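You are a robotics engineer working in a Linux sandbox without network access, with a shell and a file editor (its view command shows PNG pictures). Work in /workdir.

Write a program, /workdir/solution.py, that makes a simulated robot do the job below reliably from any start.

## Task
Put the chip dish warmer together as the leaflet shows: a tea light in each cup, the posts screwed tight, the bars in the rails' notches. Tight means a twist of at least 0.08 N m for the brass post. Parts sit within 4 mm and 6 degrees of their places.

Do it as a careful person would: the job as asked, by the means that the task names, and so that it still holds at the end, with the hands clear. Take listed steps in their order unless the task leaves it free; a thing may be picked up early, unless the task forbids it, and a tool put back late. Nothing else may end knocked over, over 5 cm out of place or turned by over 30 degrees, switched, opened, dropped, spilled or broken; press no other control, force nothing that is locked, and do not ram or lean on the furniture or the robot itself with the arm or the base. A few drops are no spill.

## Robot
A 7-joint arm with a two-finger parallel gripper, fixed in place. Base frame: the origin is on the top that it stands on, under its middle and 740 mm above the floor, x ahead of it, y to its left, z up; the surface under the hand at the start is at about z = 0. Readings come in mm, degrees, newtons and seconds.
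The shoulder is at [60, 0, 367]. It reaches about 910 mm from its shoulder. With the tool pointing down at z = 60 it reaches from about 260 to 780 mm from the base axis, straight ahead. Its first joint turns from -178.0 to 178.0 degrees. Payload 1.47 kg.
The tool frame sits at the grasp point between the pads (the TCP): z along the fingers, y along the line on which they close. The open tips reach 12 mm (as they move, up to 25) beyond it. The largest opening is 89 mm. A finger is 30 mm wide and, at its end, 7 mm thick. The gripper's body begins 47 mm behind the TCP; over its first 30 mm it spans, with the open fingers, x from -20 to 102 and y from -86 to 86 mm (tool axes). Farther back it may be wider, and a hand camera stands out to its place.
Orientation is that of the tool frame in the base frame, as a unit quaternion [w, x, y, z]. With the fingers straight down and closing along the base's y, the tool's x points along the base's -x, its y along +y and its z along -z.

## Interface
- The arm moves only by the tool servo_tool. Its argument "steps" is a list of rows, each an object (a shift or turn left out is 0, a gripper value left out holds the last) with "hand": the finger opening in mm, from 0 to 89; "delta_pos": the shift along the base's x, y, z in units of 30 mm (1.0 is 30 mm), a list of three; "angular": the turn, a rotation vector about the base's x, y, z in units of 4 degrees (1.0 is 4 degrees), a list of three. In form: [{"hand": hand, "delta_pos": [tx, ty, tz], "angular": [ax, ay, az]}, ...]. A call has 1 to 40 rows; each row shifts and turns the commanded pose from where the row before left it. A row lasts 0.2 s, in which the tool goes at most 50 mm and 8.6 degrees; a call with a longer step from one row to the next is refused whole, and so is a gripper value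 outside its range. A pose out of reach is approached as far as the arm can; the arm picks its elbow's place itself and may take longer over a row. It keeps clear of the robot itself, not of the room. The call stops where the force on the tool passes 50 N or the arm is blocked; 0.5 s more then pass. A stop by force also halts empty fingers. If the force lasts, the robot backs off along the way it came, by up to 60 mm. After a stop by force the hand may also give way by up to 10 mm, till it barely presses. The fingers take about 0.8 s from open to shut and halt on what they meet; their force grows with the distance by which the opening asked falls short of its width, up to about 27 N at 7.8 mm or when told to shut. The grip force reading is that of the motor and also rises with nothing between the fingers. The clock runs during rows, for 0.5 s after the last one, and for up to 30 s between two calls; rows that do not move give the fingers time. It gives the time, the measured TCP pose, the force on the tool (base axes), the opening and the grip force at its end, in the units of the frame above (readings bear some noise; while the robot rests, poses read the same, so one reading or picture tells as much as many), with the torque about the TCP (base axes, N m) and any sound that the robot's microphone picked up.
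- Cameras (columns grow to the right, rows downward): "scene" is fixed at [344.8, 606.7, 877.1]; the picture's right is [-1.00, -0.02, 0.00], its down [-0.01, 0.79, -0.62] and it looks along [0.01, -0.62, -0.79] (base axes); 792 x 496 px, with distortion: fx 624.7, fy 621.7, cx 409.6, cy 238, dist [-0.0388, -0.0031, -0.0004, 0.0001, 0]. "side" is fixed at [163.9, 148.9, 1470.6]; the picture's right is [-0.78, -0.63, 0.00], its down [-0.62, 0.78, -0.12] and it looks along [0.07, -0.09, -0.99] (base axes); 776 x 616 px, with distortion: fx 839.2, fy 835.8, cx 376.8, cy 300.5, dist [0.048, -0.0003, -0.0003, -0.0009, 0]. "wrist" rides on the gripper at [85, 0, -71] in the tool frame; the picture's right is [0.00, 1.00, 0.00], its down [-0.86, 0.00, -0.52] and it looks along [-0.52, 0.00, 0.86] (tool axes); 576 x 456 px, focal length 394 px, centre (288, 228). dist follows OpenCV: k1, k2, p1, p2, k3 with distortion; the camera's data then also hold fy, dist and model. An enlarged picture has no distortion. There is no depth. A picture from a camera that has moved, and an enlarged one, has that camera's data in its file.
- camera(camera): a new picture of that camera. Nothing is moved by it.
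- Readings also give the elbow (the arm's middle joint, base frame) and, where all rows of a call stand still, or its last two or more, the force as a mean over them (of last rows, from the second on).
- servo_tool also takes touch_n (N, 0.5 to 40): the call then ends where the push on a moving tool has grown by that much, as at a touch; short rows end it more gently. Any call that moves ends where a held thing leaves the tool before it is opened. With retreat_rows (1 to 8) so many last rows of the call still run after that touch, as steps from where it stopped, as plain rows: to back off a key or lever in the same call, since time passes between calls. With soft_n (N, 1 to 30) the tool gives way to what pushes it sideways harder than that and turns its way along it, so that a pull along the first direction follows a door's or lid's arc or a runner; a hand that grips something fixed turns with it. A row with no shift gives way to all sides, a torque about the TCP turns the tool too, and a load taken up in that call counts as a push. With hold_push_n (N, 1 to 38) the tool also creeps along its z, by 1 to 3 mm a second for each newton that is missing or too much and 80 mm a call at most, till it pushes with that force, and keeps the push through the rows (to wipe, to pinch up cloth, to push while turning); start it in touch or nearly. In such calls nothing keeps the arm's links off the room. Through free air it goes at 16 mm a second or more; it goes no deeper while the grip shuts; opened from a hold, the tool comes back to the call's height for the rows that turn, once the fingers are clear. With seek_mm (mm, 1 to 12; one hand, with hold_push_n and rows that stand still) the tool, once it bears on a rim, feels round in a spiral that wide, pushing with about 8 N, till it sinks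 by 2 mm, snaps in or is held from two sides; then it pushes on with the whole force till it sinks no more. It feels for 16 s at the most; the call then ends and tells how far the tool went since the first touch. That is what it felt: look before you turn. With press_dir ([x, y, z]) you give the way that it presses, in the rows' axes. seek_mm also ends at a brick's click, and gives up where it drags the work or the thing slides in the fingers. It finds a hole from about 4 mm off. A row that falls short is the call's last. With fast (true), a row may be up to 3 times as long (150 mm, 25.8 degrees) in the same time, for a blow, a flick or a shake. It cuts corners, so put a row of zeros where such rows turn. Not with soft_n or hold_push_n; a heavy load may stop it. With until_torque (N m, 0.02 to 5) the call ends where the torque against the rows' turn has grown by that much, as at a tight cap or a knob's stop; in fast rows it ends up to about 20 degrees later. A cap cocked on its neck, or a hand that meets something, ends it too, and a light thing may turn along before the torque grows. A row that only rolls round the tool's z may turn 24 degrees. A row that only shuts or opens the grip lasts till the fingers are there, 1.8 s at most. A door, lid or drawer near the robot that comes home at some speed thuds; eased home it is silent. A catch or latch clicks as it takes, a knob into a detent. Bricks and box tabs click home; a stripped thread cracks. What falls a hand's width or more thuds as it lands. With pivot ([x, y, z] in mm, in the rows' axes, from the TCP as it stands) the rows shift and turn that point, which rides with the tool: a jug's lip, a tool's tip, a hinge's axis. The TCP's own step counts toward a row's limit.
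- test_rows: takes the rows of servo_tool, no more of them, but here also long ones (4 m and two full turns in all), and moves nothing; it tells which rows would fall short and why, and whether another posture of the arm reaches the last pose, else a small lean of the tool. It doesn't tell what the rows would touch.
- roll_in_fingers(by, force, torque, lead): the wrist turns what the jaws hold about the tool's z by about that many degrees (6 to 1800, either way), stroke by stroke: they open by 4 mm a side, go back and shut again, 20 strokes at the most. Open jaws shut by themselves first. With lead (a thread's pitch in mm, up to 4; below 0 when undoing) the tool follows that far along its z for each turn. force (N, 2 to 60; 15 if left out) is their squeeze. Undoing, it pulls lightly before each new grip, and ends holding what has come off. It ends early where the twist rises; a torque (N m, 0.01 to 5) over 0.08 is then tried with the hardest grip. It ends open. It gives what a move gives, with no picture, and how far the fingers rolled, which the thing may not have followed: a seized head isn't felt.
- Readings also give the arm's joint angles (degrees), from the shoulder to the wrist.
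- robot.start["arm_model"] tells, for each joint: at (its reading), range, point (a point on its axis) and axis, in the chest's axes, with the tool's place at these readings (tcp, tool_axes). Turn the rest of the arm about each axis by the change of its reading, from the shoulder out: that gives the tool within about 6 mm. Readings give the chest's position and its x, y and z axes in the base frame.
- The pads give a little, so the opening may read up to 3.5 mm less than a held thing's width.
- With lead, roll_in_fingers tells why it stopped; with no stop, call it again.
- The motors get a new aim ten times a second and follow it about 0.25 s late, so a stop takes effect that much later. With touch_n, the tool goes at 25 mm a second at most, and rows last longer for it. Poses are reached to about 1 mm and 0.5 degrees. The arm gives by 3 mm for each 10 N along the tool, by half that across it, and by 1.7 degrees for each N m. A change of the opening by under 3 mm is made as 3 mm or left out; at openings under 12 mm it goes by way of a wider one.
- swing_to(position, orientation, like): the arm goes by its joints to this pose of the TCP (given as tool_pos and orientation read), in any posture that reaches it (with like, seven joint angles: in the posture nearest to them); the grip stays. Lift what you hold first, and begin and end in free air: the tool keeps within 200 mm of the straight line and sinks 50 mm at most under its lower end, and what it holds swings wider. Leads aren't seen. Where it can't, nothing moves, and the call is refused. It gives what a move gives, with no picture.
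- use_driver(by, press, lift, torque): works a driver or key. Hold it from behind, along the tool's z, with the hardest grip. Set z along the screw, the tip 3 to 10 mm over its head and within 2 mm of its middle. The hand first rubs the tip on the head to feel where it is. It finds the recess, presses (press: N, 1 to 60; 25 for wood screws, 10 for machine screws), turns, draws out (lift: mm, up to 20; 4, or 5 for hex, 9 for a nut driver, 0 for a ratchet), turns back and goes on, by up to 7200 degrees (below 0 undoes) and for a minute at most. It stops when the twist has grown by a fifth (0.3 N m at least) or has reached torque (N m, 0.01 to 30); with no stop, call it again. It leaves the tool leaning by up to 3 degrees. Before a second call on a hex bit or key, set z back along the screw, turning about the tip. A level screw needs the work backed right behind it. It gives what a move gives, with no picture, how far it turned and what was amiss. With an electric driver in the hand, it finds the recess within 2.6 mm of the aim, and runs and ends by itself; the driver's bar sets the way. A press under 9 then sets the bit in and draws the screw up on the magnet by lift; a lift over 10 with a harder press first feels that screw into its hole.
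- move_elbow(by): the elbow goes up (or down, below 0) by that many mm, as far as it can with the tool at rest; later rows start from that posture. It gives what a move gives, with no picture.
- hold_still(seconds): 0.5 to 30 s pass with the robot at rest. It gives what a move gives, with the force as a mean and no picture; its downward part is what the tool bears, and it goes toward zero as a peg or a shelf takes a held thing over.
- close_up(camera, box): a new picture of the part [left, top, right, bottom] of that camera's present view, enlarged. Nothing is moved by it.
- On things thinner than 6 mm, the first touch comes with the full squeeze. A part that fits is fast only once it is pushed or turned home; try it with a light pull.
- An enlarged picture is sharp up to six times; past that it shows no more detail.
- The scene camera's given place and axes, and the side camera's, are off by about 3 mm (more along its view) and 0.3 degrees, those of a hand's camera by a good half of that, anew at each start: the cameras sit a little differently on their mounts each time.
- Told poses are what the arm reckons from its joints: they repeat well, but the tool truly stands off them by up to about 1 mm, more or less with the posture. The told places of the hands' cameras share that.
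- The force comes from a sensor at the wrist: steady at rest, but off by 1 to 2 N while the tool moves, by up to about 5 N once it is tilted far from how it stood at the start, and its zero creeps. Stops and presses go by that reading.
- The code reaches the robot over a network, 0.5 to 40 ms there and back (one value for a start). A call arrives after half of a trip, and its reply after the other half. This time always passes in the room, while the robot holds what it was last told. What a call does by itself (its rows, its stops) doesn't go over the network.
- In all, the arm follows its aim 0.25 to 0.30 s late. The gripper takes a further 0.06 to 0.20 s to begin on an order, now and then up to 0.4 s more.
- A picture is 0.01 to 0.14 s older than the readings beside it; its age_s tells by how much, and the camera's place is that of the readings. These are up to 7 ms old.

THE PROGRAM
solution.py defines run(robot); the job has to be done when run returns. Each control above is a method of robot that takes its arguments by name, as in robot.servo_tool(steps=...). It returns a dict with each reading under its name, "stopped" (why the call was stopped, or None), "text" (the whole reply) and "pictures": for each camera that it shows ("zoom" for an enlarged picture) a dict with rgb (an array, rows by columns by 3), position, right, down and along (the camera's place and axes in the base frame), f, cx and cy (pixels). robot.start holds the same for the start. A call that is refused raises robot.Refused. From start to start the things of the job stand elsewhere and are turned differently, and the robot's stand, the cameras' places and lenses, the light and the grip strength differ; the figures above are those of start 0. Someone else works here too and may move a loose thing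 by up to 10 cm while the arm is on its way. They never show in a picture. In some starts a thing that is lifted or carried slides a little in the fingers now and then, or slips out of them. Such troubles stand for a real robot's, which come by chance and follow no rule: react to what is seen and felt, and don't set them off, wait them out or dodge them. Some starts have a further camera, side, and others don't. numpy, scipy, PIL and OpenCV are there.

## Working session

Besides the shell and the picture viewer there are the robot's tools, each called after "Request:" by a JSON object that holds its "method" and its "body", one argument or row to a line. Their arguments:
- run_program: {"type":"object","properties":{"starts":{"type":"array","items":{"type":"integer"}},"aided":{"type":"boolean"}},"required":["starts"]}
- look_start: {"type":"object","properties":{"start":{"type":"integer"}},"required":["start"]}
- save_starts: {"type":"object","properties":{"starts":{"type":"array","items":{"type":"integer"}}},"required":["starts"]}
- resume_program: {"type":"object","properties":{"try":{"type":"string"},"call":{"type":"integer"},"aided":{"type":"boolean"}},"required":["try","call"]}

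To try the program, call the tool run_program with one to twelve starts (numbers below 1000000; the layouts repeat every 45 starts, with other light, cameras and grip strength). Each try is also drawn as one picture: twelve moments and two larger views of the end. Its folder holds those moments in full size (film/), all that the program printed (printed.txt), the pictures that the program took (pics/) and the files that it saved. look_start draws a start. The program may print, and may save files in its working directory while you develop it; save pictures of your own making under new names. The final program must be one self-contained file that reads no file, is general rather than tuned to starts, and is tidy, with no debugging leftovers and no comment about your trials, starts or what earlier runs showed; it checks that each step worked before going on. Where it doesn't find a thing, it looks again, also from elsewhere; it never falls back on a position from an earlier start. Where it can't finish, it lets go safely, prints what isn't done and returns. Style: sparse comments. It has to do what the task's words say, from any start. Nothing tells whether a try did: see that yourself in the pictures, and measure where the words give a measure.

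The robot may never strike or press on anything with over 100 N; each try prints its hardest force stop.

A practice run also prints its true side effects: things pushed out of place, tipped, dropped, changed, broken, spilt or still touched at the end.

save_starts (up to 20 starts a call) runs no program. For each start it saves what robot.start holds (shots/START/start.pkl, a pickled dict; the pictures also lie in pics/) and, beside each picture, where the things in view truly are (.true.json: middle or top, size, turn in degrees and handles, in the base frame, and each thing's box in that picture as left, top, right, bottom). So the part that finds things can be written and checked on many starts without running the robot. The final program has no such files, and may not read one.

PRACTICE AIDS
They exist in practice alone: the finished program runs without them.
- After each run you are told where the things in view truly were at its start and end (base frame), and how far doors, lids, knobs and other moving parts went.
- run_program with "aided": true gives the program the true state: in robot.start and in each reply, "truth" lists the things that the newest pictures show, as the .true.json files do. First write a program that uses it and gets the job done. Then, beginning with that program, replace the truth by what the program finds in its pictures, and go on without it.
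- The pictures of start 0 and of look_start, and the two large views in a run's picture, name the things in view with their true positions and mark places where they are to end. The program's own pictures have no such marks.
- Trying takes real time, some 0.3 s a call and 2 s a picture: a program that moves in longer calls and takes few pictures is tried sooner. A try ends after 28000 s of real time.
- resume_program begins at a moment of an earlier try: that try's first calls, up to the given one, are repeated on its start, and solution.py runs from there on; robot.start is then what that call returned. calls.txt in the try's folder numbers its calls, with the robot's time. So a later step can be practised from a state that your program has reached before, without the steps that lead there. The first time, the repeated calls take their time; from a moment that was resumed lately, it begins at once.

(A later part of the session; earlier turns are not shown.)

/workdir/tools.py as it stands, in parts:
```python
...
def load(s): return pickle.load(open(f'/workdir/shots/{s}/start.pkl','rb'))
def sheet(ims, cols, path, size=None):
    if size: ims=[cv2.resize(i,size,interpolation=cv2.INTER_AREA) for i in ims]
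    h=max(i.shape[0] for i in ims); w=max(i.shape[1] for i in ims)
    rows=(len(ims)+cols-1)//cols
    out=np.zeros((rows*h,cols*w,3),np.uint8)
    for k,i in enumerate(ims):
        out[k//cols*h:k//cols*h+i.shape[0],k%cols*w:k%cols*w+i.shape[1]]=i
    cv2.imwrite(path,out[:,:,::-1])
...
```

```bash
cd /workdir && cat src/d_vision.py; cat dev_hook.py dev_g.py dev_c.py mock.py res.py off.py
```

```text
# ---------------------------------------------------------------- vision

def ramp(value, low, high):
    return np.clip((value - low) / (high - low), 0, 1)


def cross2(a, b):
    return a[..., 0] * b[..., 1] - a[..., 1] * b[..., 0]


def sample(image, uv):
    uv = np.asarray(uv, np.float32)
    return cv2.remap(image, uv[..., 0], uv[..., 1], cv2.INTER_LINEAR, borderMode=cv2.BORDER_REPLICATE)


def stencil(size, outlines):
    mask = np.zeros(size, np.uint8)
    for uv in outlines:
        hull = cv2.convexHull(np.round(np.clip(uv, -9000, 9000) * 16).astype(np.int32))
        cv2.fillConvexPoly(mask, hull, 1, shift=4)
    return mask


def grown(mask, by):
    return cv2.dilate(mask, cv2.getStructuringElement(cv2.MORPH_ELLIPSE, (2 * by + 1, 2 * by + 1)))


def closed(mask, size):
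    return cv2.morphologyEx(mask, cv2.MORPH_CLOSE, np.ones((size, size), np.uint8))


def camera_of(picture):
    axes = np.column_stack([picture[k] for k in ("right", "down", "along")])
    return Pose(picture["position"], Rotation.from_matrix(axes).as_matrix())


def neutral(a, b):
    return ramp(a, 0.15, 0.08) * ramp(b - a, 0.22, 0.14)


def brass(light, a, b):
    """Yellow, and the highlights that it encloses."""
    yellow = ramp(b - 0.3 * a, 0.42, 0.65)
    return closed(np.maximum(yellow, closed(yellow, 25) * ramp(light + b - a, 5.2, 5.35)), 5)


# Each takes a pixel's log brightness, log red/green and log green/blue, and gives 0 to 1.
COLOURS = {
    "red": lambda light, a, b: ramp(a - b, 0.05, 0.25) * ramp(a, 0.15, 0.3),
    "brass": brass,
    "pale": lambda light, a, b: neutral(a, b) * ramp(light, 4.1, 4.5),
    "dark": lambda light, a, b: np.maximum(neutral(a, b) * ramp(light, 5.2, 4.9),
                                           ramp(light + 1.5 * b, 4.25, 3.95) * ramp(a, -0.12, -0.04)),
    "wood": lambda light, a, b: ramp(a, 0.05, 0.15) * ramp(b, 0.08, 0.2),
}


class View:
    """One picture with its camera; `open` marks the pixels that nothing known hides."""

    def __init__(self, picture, camera, cast=(0.08, 0.11)):
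        self.camera = camera
        self.focal = np.array([picture["f"], picture.get("fy", picture["f"])], float)
        self.centre = np.array([picture["cx"], picture["cy"]], float) - 0.5
        self.dist = picture.get("dist")
        self.rgb = cv2.GaussianBlur(picture["rgb"].astype(np.float32), (0, 0), 0.8)
        logs = np.log(self.rgb + 6)
        self.tone = np.dstack([logs.mean(2), logs[..., 0] - logs[..., 1] - cast[0],
                               logs[..., 1] - logs[..., 2] - cast[1]]).astype(np.float32)
        self.open = np.zeros(logs.shape[:2], np.float32)
        self.open[2:-2, 2:-2] = 1
        self.colours = {}

    def project(self, points):
        c = self.camera.local(points)
        xy = c[..., :2] / np.maximum(c[..., 2:], 5.0)
        if self.dist is not None:
            r2 = np.minimum((xy ** 2).sum(-1, keepdims=True), 1.5)
            xy = xy * (1 + r2 * (self.dist[0] + r2 * self.dist[1]))
        return xy * self.focal + self.centre

    def without(self, placed, margin=2):
        """The same view with these (shape, pose) pairs blanked out."""
        outlines = []
        for shape, pose in placed:
            for solid in shape.solids:
                points = pose(solid.corners)
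                if self.camera.local(points)[:, 2].min() < 20:
                    points = pose(solid.skin(max(10, shape.radius / 15)))
                    points = points[self.camera.local(points)[:, 2] > 20]
                if len(points):
                    outlines.append(self.project(points))
        view = copy.copy(self)
        view.open = self.open * (1 - grown(stencil(self.open.shape, outlines), margin))
        return view

    def sees(self, points):
        return sample(self.open, self.project(points)[None])[0] > 0.99

    def colour(self, name):
        if name not in self.colours:
            self.colours[name] = COLOURS[name](*np.moveaxis(self.tone, 2, 0)).astype(np.float32)
        return self.colours[name]

    def at_height(self, point, z):
        """The point at height z that shows in the same place."""
        ray = point - self.camera.p
        return self.camera.p + ray * (z - self.camera.p[2]) / ray[2]


def outside(points, loop):
    return (cross2(np.roll(loop, -1, 0) - loop, points[:, None] - loop) < 0).any(1)


def outline(shape, pose, view):
    """Points on the visible edges, their outward normals in the picture and which lie on the silhouette."""
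    eye = pose.local(view.camera.p)[2]
    marks = [m for m in shape.marks if eye > m[0, 2]] + [m for m in shape.under if eye < m[0, 2]]
    loops = []
    for corners in shape.hulls + marks:
        points = pose(corners)
        uv = view.project(points)
        order = cv2.convexHull(uv.astype(np.float32), returnPoints=False).ravel()
        loops.append((points[order], uv[order]))
    found = []
    for i, (points, uv) in enumerate(loops):
        side = np.roll(uv, -1, 0) - uv
        along = np.roll(points, -1, 0) - points
        ends = np.concatenate([[0], np.cumsum(np.linalg.norm(along, axis=1))])
        step = np.clip(ends[-1] / 70, 0.8, 3)
        at = np.arange(step / 2, max(ends[-1], step), step)
        k = np.minimum(np.searchsorted(ends, at, side="right"), len(points)) - 1
        spots = points[k] + unit(along[k]) * (at - ends[k])[:, None]
        normals = unit(side[k])[:, ::-1] * [1, -1]
        keep = view.sees(spots)
        if i < len(shape.hulls):
            beyond = view.project(spots) + normals
            low, high = beyond.min(0), beyond.max(0)
            for j, (_, other) in enumerate(loops[:len(shape.hulls)]):
                if j != i and (other.min(0) < high).all() and (other.max(0) > low).all():
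                    keep &= outside(beyond, other)
        elif shape.hollow and i > len(shape.hulls):
            keep &= ~outside(view.project(spots) + 2 * normals, loops[len(shape.hulls)][1])
        found.append((spots[keep], normals[keep], np.full(keep.sum(), i < len(shape.hulls))))
    return [np.concatenate(column) for column in zip(*found)]


def edge_offsets(shape, pose, view, reach):
    """For each outline point: how it moves with the pose, how far off the picture's edge is, and its strength."""
    spots, normals, outer = outline(shape, pose, view)
    if len(spots) == 0:
        return np.zeros((0, 6)), np.zeros(0), np.zeros(0)
    c = view.camera.local(spots)
    scale = view.focal[0] / c[:, 2]
    span = int(np.clip(2 * reach * np.median(scale), 3, 40))
    steps = np.arange(-span - 3, span + 4)
    uv = view.project(spots)[:, None] + normals[:, None] * steps[:, None]
    tone, member, rgb = (sample(image, uv) for image in (view.tone, view.colour(shape.colour), view.rgb))
    jump = np.linalg.norm((tone[:, 4:-2] - tone[:, 2:-4]) * [1.0, 2.0, 1.5], axis=2)
    leaving = np.clip(member[:, :-6] + member[:, 1:-5] - member[:, 5:-1] - member[:, 6:], 0, 2) / 2
    strength = jump / (jump + 0.2) * np.where(outer[:, None], 0.3 + 0.7 * leaving, 0.6)
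    strength *= sample(view.open, uv[:, 3:-3])
    steps = steps[3:-3]
    width = np.maximum(reach * scale, 1.2)[:, None]
    k = np.clip((strength * np.exp(-0.5 * (steps / width) ** 2)).argmax(1), 1, len(steps) - 2)
    rows = np.arange(len(k))
    weight = strength[rows, k]
    slope = np.linalg.norm(rgb[:, 4:-2] - rgb[:, 2:-4], axis=2)
    k = np.clip(k + np.argmax([slope[rows, k + d] for d in (-1, 0, 1)], axis=0) - 1, 1, len(steps) - 2)
    before, peak, after = (slope[rows, k + d] for d in (-1, 0, 1))
    fine = np.clip((after - before) / np.maximum(2 * (2 * peak - before - after), 1e-6), -0.5, 0.5)
    push = np.column_stack([normals, -(normals * c[:, :2]).sum(1) / c[:, 2]]) @ view.camera.R.T
    return np.hstack([push, np.radians(np.cross(spots - pose.p, push))]), (steps[k] + fine) / scale, weight


def fit(shape, start, views, slack, frame=np.eye(3), reach=4.0):
    """Pulls the shape's outline onto the edges in the views. `slack` says how far the pose may stray
    from `start` along and about the axes of `frame`. Returns a score from 0 to 1 and the pose."""
    axes = np.kron(np.eye(2), frame)
    prior = axes @ np.diag(1 / np.array(slack, float) ** 2) @ axes.T
    pose = start
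    for width in np.geomspace(reach, 0.5, 7):
        J, offset, strength = map(np.concatenate, zip(*[edge_offsets(shape, pose, v, width) for v in views]))
        if len(offset) < 12:
            return 0.0, start
        strayed = np.concatenate([pose.p - start.p, turn_vector(pose.R @ start.R.T)])
        step = np.zeros(6)
        for spread in (width, width / 2, width / 3):
            weight = strength / (1 + ((offset - J @ step) / max(spread, 0.35)) ** 2) ** 2 / max(width, 1.0) ** 2
            step = np.linalg.solve(J.T * weight @ J + prior, J.T * weight @ offset - prior @ strayed)
        pose = Pose(pose.p + step[:3], turn(step[3:]) @ pose.R)
    return float(np.mean(strength * np.exp(-0.5 * ((offset - J @ step) / 0.7) ** 2))), pose


def best_fit(shape, starts, views, slack, **options):
    return max((fit(shape, start, views, slack, **options) for start in starts), key=lambda found: found[0])


def filled(shape, pose, views):
    """The share of the silhouette that has the shape's colour, and the largest share of it in one view."""
    hits = seen = share = 0.0
    for view in views:
        outlines = [view.project(pose(h)) for h in shape.hulls]
        area = stencil(view.open.shape, outlines) * view.open
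        hits, seen = hits + (area * view.colour(shape.colour)).sum(), seen + area.sum()
        share = max(share, view.sees(pose(shape.skin)).mean())
    return hits / max(seen, 1.0), share


def blotches(view, colour, footprint, yaws, frame, extent, count, around=None):
    """Level poses in `frame` at which a patch of this colour has the footprint's outline."""
    cell = 2.0
    u, v = np.meshgrid(np.arange(*extent[:2], cell), np.arange(*extent[2:], cell))
    uv = view.project(frame(np.dstack([u, v, 0 * u])))
    known = sample(view.open, uv)
    if known.sum() < 100:
        return []
    left, top, width, height = cv2.boundingRect((known > 0).astype(np.uint8))
    u, v, uv, known = (a[top:top + height, left:left + width] for a in (u, v, uv, known))
    inner = sample(view.colour(colour), uv)
    outer = 1 - inner if around is None else sample(view.colour(around), uv)
    inner, outer = (a * known + 0.5 * (1 - known) for a in (inner, outer))
    half = int(max(np.linalg.norm(f[:, :2], axis=1).max() for f in footprint) / cell) + 9
    best, best_yaw = np.zeros_like(inner), np.zeros_like(inner)
    for yaw in yaws:
        inside = stencil((2 * half + 1,) * 2, [flat(0, 0, 0, yaw)(f)[:, :2] / cell + half for f in footprint])
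        rim = grown(inside, 7) - grown(inside, 3)
        means = [cv2.filter2D(image - 0.5, -1, (k / k.sum()).astype(np.float32), borderType=cv2.BORDER_CONSTANT) + 0.5
                 for image, k in ((inner, inside), (outer, rim))]
        score = means[0] * means[1]
        best_yaw[score > best] = yaw
        best = np.maximum(best, score)
    found = []
    while len(found) < count and best.max() > 0.3:
        k = np.unravel_index(best.argmax(), best.shape)
        spot = flat(u[k], v[k], 0, best_yaw[k])
        found.append(frame * spot)
        cv2.circle(best, (int(k[1]), int(k[0])), 6, 0, -1)
        best *= 1 - grown(stencil(best.shape, [(spot(f)[:, :2] - (u[0, 0], v[0, 0])) / cell for f in footprint]), 3)
    return found

# ---- development hooks
import pickle, time as _time, traceback
NAME={'candle cup':CUP,'tea light':LIGHT,'brass post':POST,'notched rail':RAIL,'grid bar':BAR}
BYNAME={s.name:s for s in COUNTS}
class Spy:
    def __init__(s,r): s.r=r; s.start=r.start; s.Refused=r.Refused; s.n=globals().get('CALL0',0); s.truth=r.start.get('truth'); s.t=r.start.get('time',0)
    def __getattr__(s,k):
        f=getattr(s.r,k)
        def g(**kw):
            w0=_time.time(); t0=s.t; r=f(**kw); s.n+=1; s.t=r.get('time',s.t); c=COST.setdefault(k,[0,0,0]); c[0]+=1; c[1]+=s.t-t0; c[2]+=_time.time()-w0
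            if k=='roll_in_fingers': print(f'  #{s.n} roll',r.get('fingers rolled'),r.get('strokes'),r['tool_pos'],r['wrist_torque'],np.round(r['joint angles']))
            if 'sound' in str(r.get('text')) or 'hear' in str(r.get('text')): print(f'  #{s.n} SOUND',[l for l in r['text'].split(chr(10)) if 'sound' in l or 'hear' in l])
            if r.get('truth'): s.truth=r['truth']
            if r.get('stopped') and "row's line" not in r['stopped'] and 'torque grew' not in r['stopped']: print(f'  #{s.n} {k} stopped:',r['stopped'][:110],r.get('wrist_force'))
            return r
        return g
COST={}; SPY=None; SHOTS=[]
def err(shape,pose):
    T=[t for t in (SPY.truth or []) if NAME.get(t['name']) is shape]
    if not T: return ''
    t=min(T,key=lambda t:np.linalg.norm(t['centre']-pose.p))
    return f"e{(pose.p-t['centre']).round(1)} tilt {angle_between(pose.R[:,2],Z):.0f}/{t['tilt']}"
def overlay(view,items,label):
    im=np.ascontiguousarray((255*(view.rgb/255.)**.7).astype(np.uint8))
    for sh,pose in items:
        for u,v in view.project(outline(sh,pose,view)[0]): cv2.circle(im,(int(u+.5),int(v+.5)),0,(0,255,255),-1)
    cv2.putText(im,f'{SPY.n} {label}',(4,16),0,.55,(255,0,255),2)
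    cv2.imwrite(f'o{SPY.n:04d}_{len(SHOTS)}.jpg',im[:,:,::-1],[1,93]); SHOTS.append(1)
def snapshot(job,label):
    r=job.room; P=lambda p: None if p is None else (p.p.tolist(),p.R.tolist())
    st=dict(call=SPY.n,plate=P(r.plate.pose),board=P(r.board),mount=P(job.arm.mount),aim=P(job.arm.aim),
        things=[(t.shape.name,P(t.pose),P(t.seat)) for t in r.things],load=job.load and (r.things.index(job.load[0]),P(job.load[1]),job.load[2]))
    pickle.dump(st,open(f'state{SPY.n}.pkl','wb')); print(f'-- #{SPY.n} t={SPY.t:.0f} {label}')
def restore(robot,st):
    P=lambda p: None if p is None else Pose(*p)
    if 'arm_model' not in robot.start: robot.start=dict(robot.start,arm_model={'range':[[-175,175],[-116,118],[-175,175],[-3,181],[-175,175],[-95,178],[-175,175]]})
    if 'wrist' not in (robot.start.get('pictures') or {}):
        robot.start=dict(robot.start); robot.start['pictures']={'wrist':dict(position=[0,0,0],right=X,down=Y,along=Z)}
    job=Job(robot); job.room=r=Room(P(st['plate'])); r.board=P(st['board']); job.arm.mount=P(st['mount']); job.arm.aim=P(st['aim'])
    for n,p,s in st['things']:
        t=Thing(BYNAME[n],P(p)); t.seat=s and min((q for sh,q in SEATS if sh is t.shape),key=lambda q:np.linalg.norm(q.p-s[0])); r.things.append(t)
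    if st['load']: job.load=Load(r.things[st['load'][0]],P(st['load'][1]),(*st['load'],22)[2])
    return job
def after(cls,name,post):
    f=getattr(cls,name)
    def g(self,*a,**k):
        r=f(self,*a,**k); post(self,r,*a); return r
    setattr(cls,name,g)
LAST={}; INDEX=[]
def _index(s,r):
    INDEX.append(dict(call=SPY.n,tool=(r[1].p,r[1].R),width=r[2],mount=(s.mount.p,s.mount.R),truth=SPY.truth,pic={k:(cv2.imencode('.png',v)[1] if k=='rgb' else v) for k,v in r[0].items()}))
    pickle.dump(INDEX[-1],open(f'view{SPY.n:04d}.pkl','wb'))
after(Arm,'picture',_index)
after(Handler,'look',lambda s,r: LAST.update(view=r))
def sf(sh,p,v): return f's{fit(sh,p,[v],(.05,)*6,reach=.6)[0]:.2f} f{filled(sh,p,[v])[0]:.2f}'
def _refit(s,r,t): print(f'  #{SPY.n} refit',t.shape.name,err(t.shape,t.pose),sf(t.shape,t.pose,LAST['view'])); overlay(LAST['view'],[(t.shape,t.pose)],'refit')
after(Handler,'refit',_refit)
_rl=Handler.refit_load
def _refit_load(s,view):
    h0=s.load[1]; _rl(s,view); t,h,_=s.load
    print(f'  #{SPY.n} load',t.shape.name,'shift',(h.p-h0.p).round(1),turn_vector(h.R@h0.R.T).round(1),err(t.shape,s.arm.tool*h),'w',s.arm.width,sf(t.shape,s.arm.tool*h,view))
    overlay(view,[(t.shape,s.arm.tool*h),(PLATE_FACE,s.room.plate.pose)],'load')
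Handler.refit_load=_refit_load
def _fp(s,r,view,*a):
    print(f'  #{SPY.n} plate',s.room.plate.pose.local(r.p).round(1),round(heading(r.R[:,0])-heading(s.room.plate.pose.R[:,0]),2),sf(PLATE_FACE,r,view.without(s.room.placed([s.room.plate]))))
    if not s.load: overlay(view,[(PLATE_FACE,r)],'plate')
after(Handler,'fit_plate',_fp)
after(Handler,'lower',lambda s,r,*a: print(f'  #{SPY.n} above {r:.1f} F',s.arm.force,'J',np.round(s.arm.reply['joint angles'])))
after(Handler,'unwind',lambda s,r,*a: print(f'  #{SPY.n} UNWIND',np.round(s.arm.reply['joint angles'])))
after(Handler,'pick',lambda s,r,t,*a: print(f'  #{SPY.n} {"picked" if r else "NO WAY"} {t.shape.name} at {t.pose.p.round()} lean {math.degrees(math.asin(s.arm.tool.R[2,0])):.0f} twist {twist_of(s.arm.tool):.0f} w {s.arm.width} Fz {s.arm.force[2]}'))
after(Handler,'set_down',lambda s,r,*a: snapshot(s,'set down'))
for _n in ('survey','slide_plate','insert','recover'): after(Job,_n,lambda s,r,*a,_n=_n: s.room and snapshot(s,_n))
after(Handler,'take_stock',lambda s,r,vs: (print('  stock',[(t.shape.name[:3],*t.pose.p.round().astype(int).tolist()) for t in s.room.things if not t.seat] if len(vs)==1 else len(s.room.things)),[overlay(v,s.room.placed(),'stock') for v in vs]))
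ROLLS=[]
after(Arm,'roll',lambda s,r,by,*a: ROLLS.append(f"{by:.0f}:{s.torque[2]:.2f}"+(f"!J{s.joints[6]:.0f}" if r else '')))
after(Job,'screw',lambda s,r: (print(f"  #{SPY.n} screwed",r,' '.join(ROLLS),np.round(s.arm.joints)),ROLLS.clear()))
_sd=Job.seated
def _seated(s,t,v):
    p=t.pose; r=_sd(s,t,v); sc,q=fit(t.shape,p,[v],(3,3,3,4,4,4),reach=3)
    print(f'  #{SPY.n} seated',t.shape.name,r,f'{sc:.2f}',p.local(q.p).round(1),turn_vector(p.R.T@q.R).round(1),err(t.shape,p)); overlay(v,[(t.shape,t.pose)],'seated'); return r
Job.seated=_seated
_run=run
def report(): print({k:np.round(v).tolist() for k,v in COST.items()},'cpu',round(_time.process_time()))
def run(robot): _run(spy(robot)); report()
def spy(robot):
    global SPY; SPY=Spy(robot); np.set_printoptions(suppress=True,linewidth=200); return SPY
def run(robot):
    def show(r): print(r['text'].replace('\n',' | '),'\n')
    show(robot.start)
    show(robot.servo_tool(steps=[{}] * 3, hold_push_n=6, seek_mm=3, press_dir=[0, 0, -1]))
    show(robot.servo_tool(steps=[{}] * 3))
    show(robot.servo_tool(steps=[{'hand':60},{},{}]))
    show(robot.servo_tool(steps=[{'delta_pos':[0,0,.5]}]*3+[{}]*2))
def run(robot):
    if robot.start["time"]<1: return _run(spy(robot)),report()
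    job=restore(spy(robot),STATE)
    job.survey=job.slide_plate=lambda: None
    if 'SETUP' in globals(): SETUP(job)
    try: job.assemble()
    except Setback as e: print('STOP',e)
    job.withdraw(); print([s.name for s,_ in job.open_seats()]); report()
import sys,time
from tools import *
G={}; exec(source(),G); globals().update(G)
import t11
np.set_printoptions(suppress=True,linewidth=200)
LOG=[]
class MArm(Arm):
    def __init__(s):
        Arm.__init__(s,type('R',(),dict(start=load(0),Refused=KeyError))); s.rows_n=0
    def wound(s): return twist_of(s.tool)
    def follow(s,path,step=49.,hand=None,wait=0,rest=0,**o):
        s.rows_n+=len(in_steps(s.aim,path,step))+wait+rest+2.5
        if path: s.aim=s.tool=path[-1]
        if hand is not None: s.width=s.job.load.width if hand==0 else hand
    def call(s,c,**k):
        if c=='swing_to': w,x,y,z=k['orientation']; s.aim=s.tool=Pose(k['position'],Rotation.from_quat([x,y,z,w]).as_matrix())
    def picture(s): return None
    def cramped(s): return False
    def drop_elbow(s): pass
class MJob(Job):
    def __init__(s,room): s.arm=MArm(); s.arm.job=s; s.room=room; s.load=None; s.robot=s.arm.robot
    def survey(s): s.picture_of(s.room.board((-280,90,0)))
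    def look(s): pass
    def refit(s,t): pass
    def refit_load(s,v): s.load.thing.pose=s.arm.tool*s.load.held
    def aim_at(s,sh,p): return p
    def seated(s,t,v): return True
    def screw(s): return True
    def inspect(s): s.picture_of(s.room.plate.pose.p,280)
    def unwind(s,g): LOG.append('UNWIND'); Job.unwind(s,g)
    def recover(s): raise KeyError('recover')
    def lower(s,place,h,tolerance=0): s.arm.aim=s.arm.tool=place*s.load.held.inv(); return 0
    def let_go(s,o): LOG.append(f'>l{math.degrees(math.asin(s.arm.tool.R[2,0])):.0f},t{twist_of(s.arm.tool):.0f},o{o-s.load.width}'); Job.let_go(s,o)
    def pick(s,t,*a):
        r=Job.pick(s,t,*a); LOG.append(f' {t.shape.name[:3]}'+(f'(l{math.degrees(math.asin(s.arm.tool.R[2,0])):.0f},t{twist_of(s.arm.tool):.0f})' if r else 'NOWAY')); return r
    def slide_plate(s):
        room=s.room; goal,bl=plate_shift(room)
        if goal is None: return
        for t in bl: assert s.relocate(t,resting_places(room,t,away_from=goal))
        hold = min((Pose(tip_depth(89) * Z, facing(yaw)) for yaw in (90, -90)), key=lambda h: abs(twist_of(goal * h)))
        s.travel(backed(room.plate.pose * hold, 110), hand=89); s.travel(backed(room.plate.pose * hold, 8))
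        room.move_plate(goal); s.arm.aim=s.arm.tool=backed(goal*hold); LOG.append(' SLIDE')
def room_of(s):
    room=Room(t11.plate_of(s)); room.plate.pose=Pose(room.plate.pose.p,room.plate.pose.R); room.board=Pose(room.board.p,room.board.R)
    for t in t11.room_of(s).things: room.things.append(Thing({x.name:x for x in COUNTS}[t.shape.name],Pose(t.pose.p,t.pose.R)))
    p=load(s)['pictures']['scene']; v=View(p,camera_of(p))
    for t in room.loose(POST):
        if upright(t.pose): continue
        def sc(q):
            a=fit(POST,q,[v],(1.5,1.5,.5,.5,.5,1),reach=2); return a[0]*filled(POST,a[1],[v])[0]
        t.pose=max((t.pose,t.pose.turned(Z,180)),key=sc)
    return room
if __name__=='__main__':
  for s in map(int,sys.argv[1:]):
    LOG.clear(); t=time.time(); job=MJob(room_of(s)); job.search=lambda *a: None
    try: job.assemble(); res='ok'
    except (KeyError,Setback) as e: res='FAIL '+str(e)
    print(s,res,len(job.room.things),f'{time.time()-t:.0f}s rows {job.arm.rows_n*.2:.0f}s picks {sum(x[0]==" " for x in LOG)} unwinds {LOG.count("UNWIND")}',''.join(LOG) if len(sys.argv)<6 or res!='ok' else '',flush=True)
import sys,glob,re
for pat in sys.argv[1:]:
  for d in sorted(glob.glob(f'runs/{pat}*')):
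    print('==',d)
    for l in open(d+'/printed.txt'):
        l=l.rstrip()
        m=re.search(r'e\[\s*(\S+)\s+(\S+)\s+(\S+?)\s*\]',l)
        big=m and max(abs(float(x)) for x in m.groups())>2.2
        a=re.search(r'above (\S+)',l)
        sh=re.search(r'shift \[\s*(\S+)\s+(\S+)\s+(\S+?)\s*\]',l)
        pl=re.search(r'plate \[\s*(\S+)\s+(\S+)',l)
        sc=re.search(r' s(0\.\d+)|True (0\.\d+)',l)
        if (big or any(k in l for k in ('Trying','Stopping','stopped','UNWIND','False','NO WAY','SOUND','ssembled','nstalled','cpu','Error','line ','stock','screwed','survey','slide')) or a and abs(float(a[1]))>2 
            or sh and max(abs(float(x)) for x in sh.groups())>2.5 or pl and max(abs(float(x)) for x in pl.groups())>2.5 or sc and float(sc[1] or sc[2])<0.24): print(l[:230])
from tools import *
G={}; exec(source()+open('dev_hook.py').read(),G); globals().update(G)
import time,glob
np.set_printoptions(suppress=True,linewidth=200)
def job_at(run,call):
    st=pickle.load(open(f'runs/{run}/state{call}.pkl','rb'))
    class R: start=load(0)
    return restore(R,st)
def view_at(run,call,mount=None):
    d=pickle.load(open(f'runs/{run}/view{call:04d}.pkl','rb')); p=dict(d['pic']); p['rgb']=cv2.imdecode(p['rgb'],1); tool=Pose(*d['tool'])
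    return View(p,tool*(mount or Pose(*d['mount']))).without([(fingers(round(d['width'])),tool),(STAND,Pose())]),tool,d
```

```bash
cd /workdir && ls runs | tail -12; python3 -c "
from tools import *
d=load(1); sheet([d['pictures']['scene']['rgb'],load(23)['pictures']['scene']['rgb'],load(8)['pictures']['scene']['rgb'],load(0)['pictures']['scene']['rgb']],2,'v/a.png')
"; cat runs/034*/printed.txt | tail -30
```

```text
024_start20
025_start5
026_start0
027_start5
028_start5
029_start5
030_start5
031_start46
031_start53
032_start46
033_start46
034_start53
time: 74.8 | tool_pos: [295.6, 179.0, 51.9] | orientation: [0.0, 0.929, 0.369, -0.005] | wrist_force: [0.0, 0.1, -0.5] | wrist_torque: [-0.01, 0.0, 0.0] | gripper_width: 46.0 | grip_force: 24.7 | joint angles: [12.5, 16.4, 14.8, 159.7, -39.7, 6.4, 23.1] | elbow: [186.0, 42.0, 634.0] | joints allow a turn about the tool's z of: [230.0, -220.0] | chest position: [0.0, 0.1, 366.9] | chest axes: [[1.0, 0.0, 0.0], [0.0, 1.0, 0.0], [0.0, 0.0, 1.0]] | stopped in row 5: the force on the tool changed by as much as was asked; the commanded pose now lies on the row's line, as far along as the tool got 

time: 91.9 | tool_pos: [292.4, 177.0, 51.7] | orientation: [-0.004, 0.929, 0.37, 0.002] | wrist_force: [5.9, 2.3, 4.3] | mean force: [-0.44, 0.18, 5.11] | wrist_torque: [-0.05, -0.15, 0.03] | gripper_width: 46.0 | grip_force: 24.5 | joint angles: [15.0, 16.1, 11.8, 160.7, -41.4, 4.3, 24.2] | elbow: [183.0, 44.2, 633.9] | joints allow a turn about the tool's z of: [230.0, -220.0] | the tool went since the first touch: [-3.1, -2.0, 0.1] | chest position: [0.0, 0.1, 366.9] | chest axes: [[1.0, 0.0, 0.0001], [0.0, 1.0, 0.0], [-0.0001, 0.0, 1.0]] 

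time: 93.1 | tool_pos: [292.4, 177.0, 51.7] | orientation: [-0.004, 0.929, 0.37, 0.002] | wrist_force: [5.5, 2.9, 4.2] | mean force: [5.49, 2.83, 4.31] | wrist_torque: [-0.03, -0.15, 0.04] | gripper_width: 46.0 | grip_force: 24.7 | joint angles: [15.1, 16.1, 11.6, 160.8, -41.5, 4.2, 24.3] | elbow: [183.0, 44.2, 633.9] | joints allow a turn about the tool's z of: [230.0, -220.0] | chest position: [0.0, 0.1, 366.9] | chest axes: [[1.0, 0.0, 0.0], [0.0, 1.0, 0.0], [0.0, 0.0, 1.0]] 

time: 95.0 | tool_pos: [292.6, 176.8, 51.6] | orientation: [-0.004, 0.929, 0.37, 0.002] | wrist_force: [0.1, 0.0, -0.1] | mean force: [0.15, 0.11, -0.04] | wrist_torque: [0.0, 0.01, -0.01] | gripper_width: 60.0 | grip_force: 0.1 | joint angles: [15.2, 16.1, 11.5, 160.7, -41.5, 4.2, 24.3] | elbow: [183.0, 44.2, 633.9] | joints allow a turn about the tool's z of: [230.0, -220.0] | chest position: [0.0, 0.1, 366.9] | chest axes: [[1.0, 0.0, 0.0], [0.0, 1.0, 0.0], [0.0, 0.0, 1.0]] 

time: 96.5 | tool_pos: [287.1, 174.8, 93.5] | orientation: [-0.002, 0.929, 0.369, -0.003] | wrist_force: [-0.1, -0.3, 0.0] | mean force: [-0.17, -0.27, 0.13] | wrist_torque: [0.05, -0.03, -0.01] | gripper_width: 60.0 | grip_force: 0.1 | joint angles: [-7.5, 2.5, 43.1, 165.6, -6.1, 12.9, -1.9] | elbow: [115.3, 29.2, 657.9] | joints allow a turn about the tool's z of: [180.0, -220.0] | chest position: [0.0, 0.1, 366.9] | chest axes: [[1.0, 0.0, 0.0], [0.0, 1.0, 0.0], [0.0, 0.0, 1.0]] 
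```

View /workdir/v/a.png

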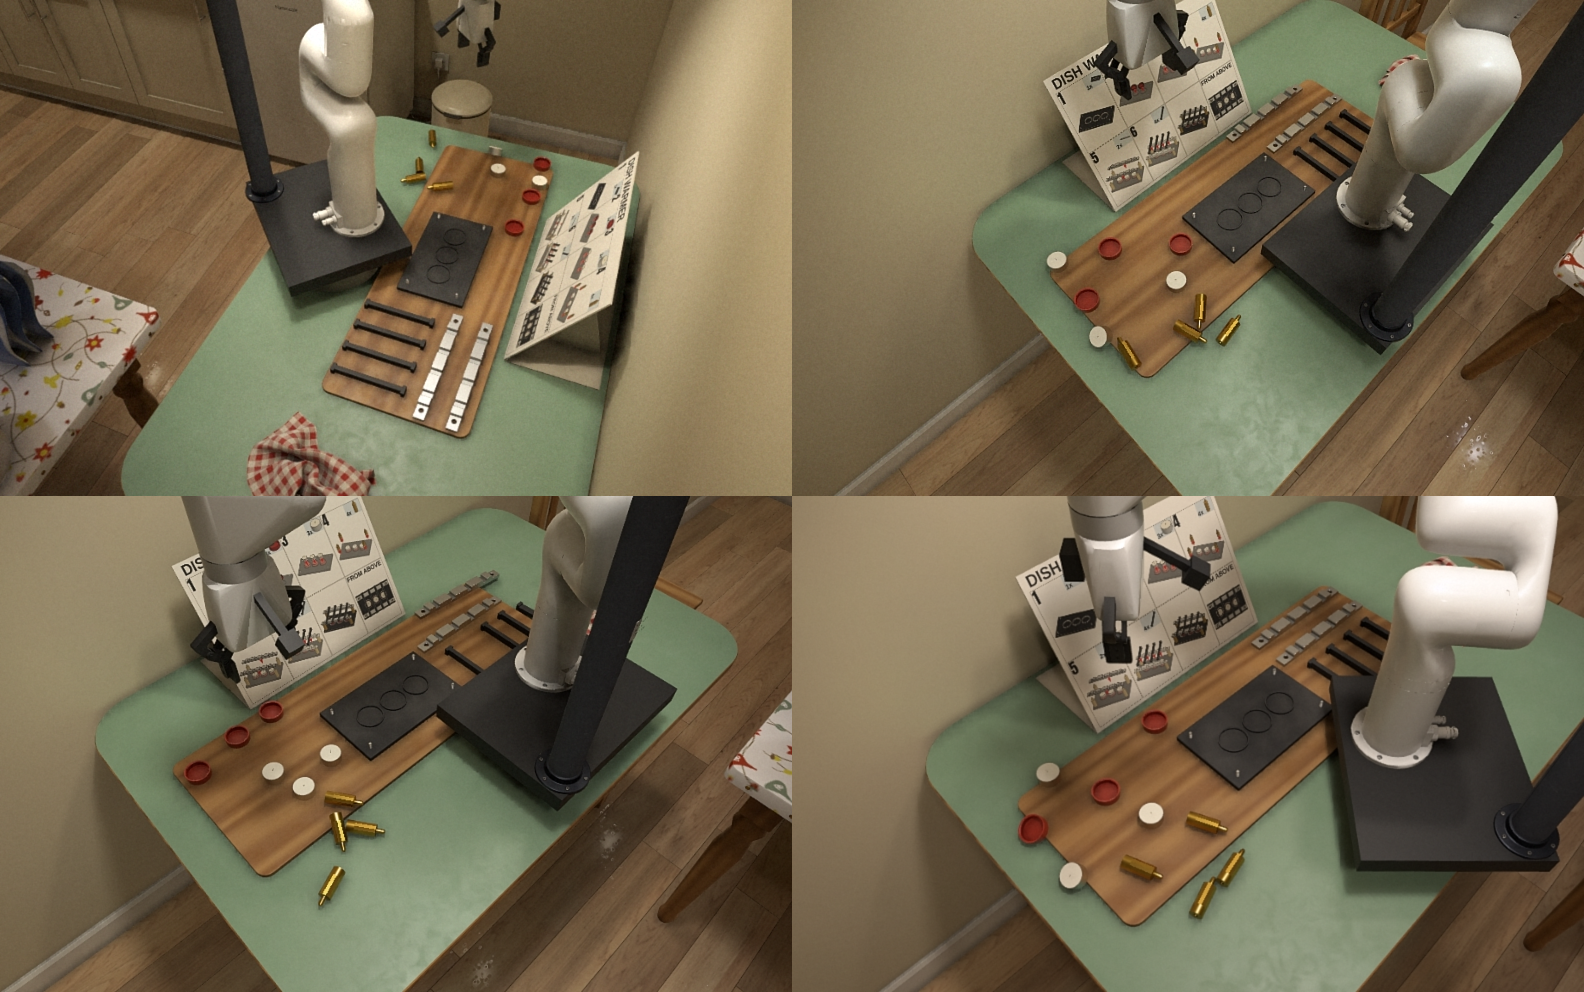

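```bash
cd /workdir && for f in runs/0{15,16,17,18,19,20,21,22,25,27,31}_*/printed.txt; do echo $f; grep -B3 "above" $f | grep -E "load|above" | awk '{ if ($2=="load") n=$3; else printf "%s:%s ", n, $3 } END {print ""}'; done; ls runs/031_start53 | grep -v -E "^o[0-9]|^view|^state"
```

```text
runs/015_start0/printed.txt
cup:[-0.4 cup:[-0.5 cup:[0.7 tea:[0. tea:[-0.2 tea:[-0.5 
runs/016_start0/printed.txt
:[0.2 
runs/017_start0/printed.txt
:[-0.1 
runs/018_start0/printed.txt
:[ 
runs/019_start0/printed.txt
post:-0.2 post:7.6 post:0.1 post:-0.3 
runs/020_start0/printed.txt
post:-0.0 post:14.5 post:8.5 post:8.3 
runs/021_start0/printed.txt
post:0.0 post:0.2 post:-0.1 post:13.5 
runs/022_start0/printed.txt
post:0.0 post:0.1 post:-0.3 rail:6.6 rail:0.6 bar:0.6 bar:0.5 bar:6.9 bar:0.4 
runs/025_start5/printed.txt
cup:0.6 cup:-0.1 cup:1.5 tea:-0.9 tea:2.2 tea:-1.4 post:0.1 post:0.3 post:-0.5 post:-1.2 post:0.4 post:0.1 post:-0.6 
runs/027_start5/printed.txt
post:-0.4 rail:13.8 rail:1.2 bar:0.9 bar:1.3 bar:0.7 bar:6.7 
runs/031_start46/printed.txt

runs/031_start53/printed.txt
cup:1.8 cup:1.5 cup:1.1 tea:-0.7 tea:0.2 tea:-0.7 post:-0.1 post:0.8 post:0.4 post:0.1 post:-0.7 post:0.2 post:0.7 post:0.4 post:0.3 post:0.3 rail:1.7 rail:0.7 bar:1.6 bar:6.7 bar:1.5 bar:-0.3 
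calls.txt
film
film.png
pics
printed.txt
solution.py
```

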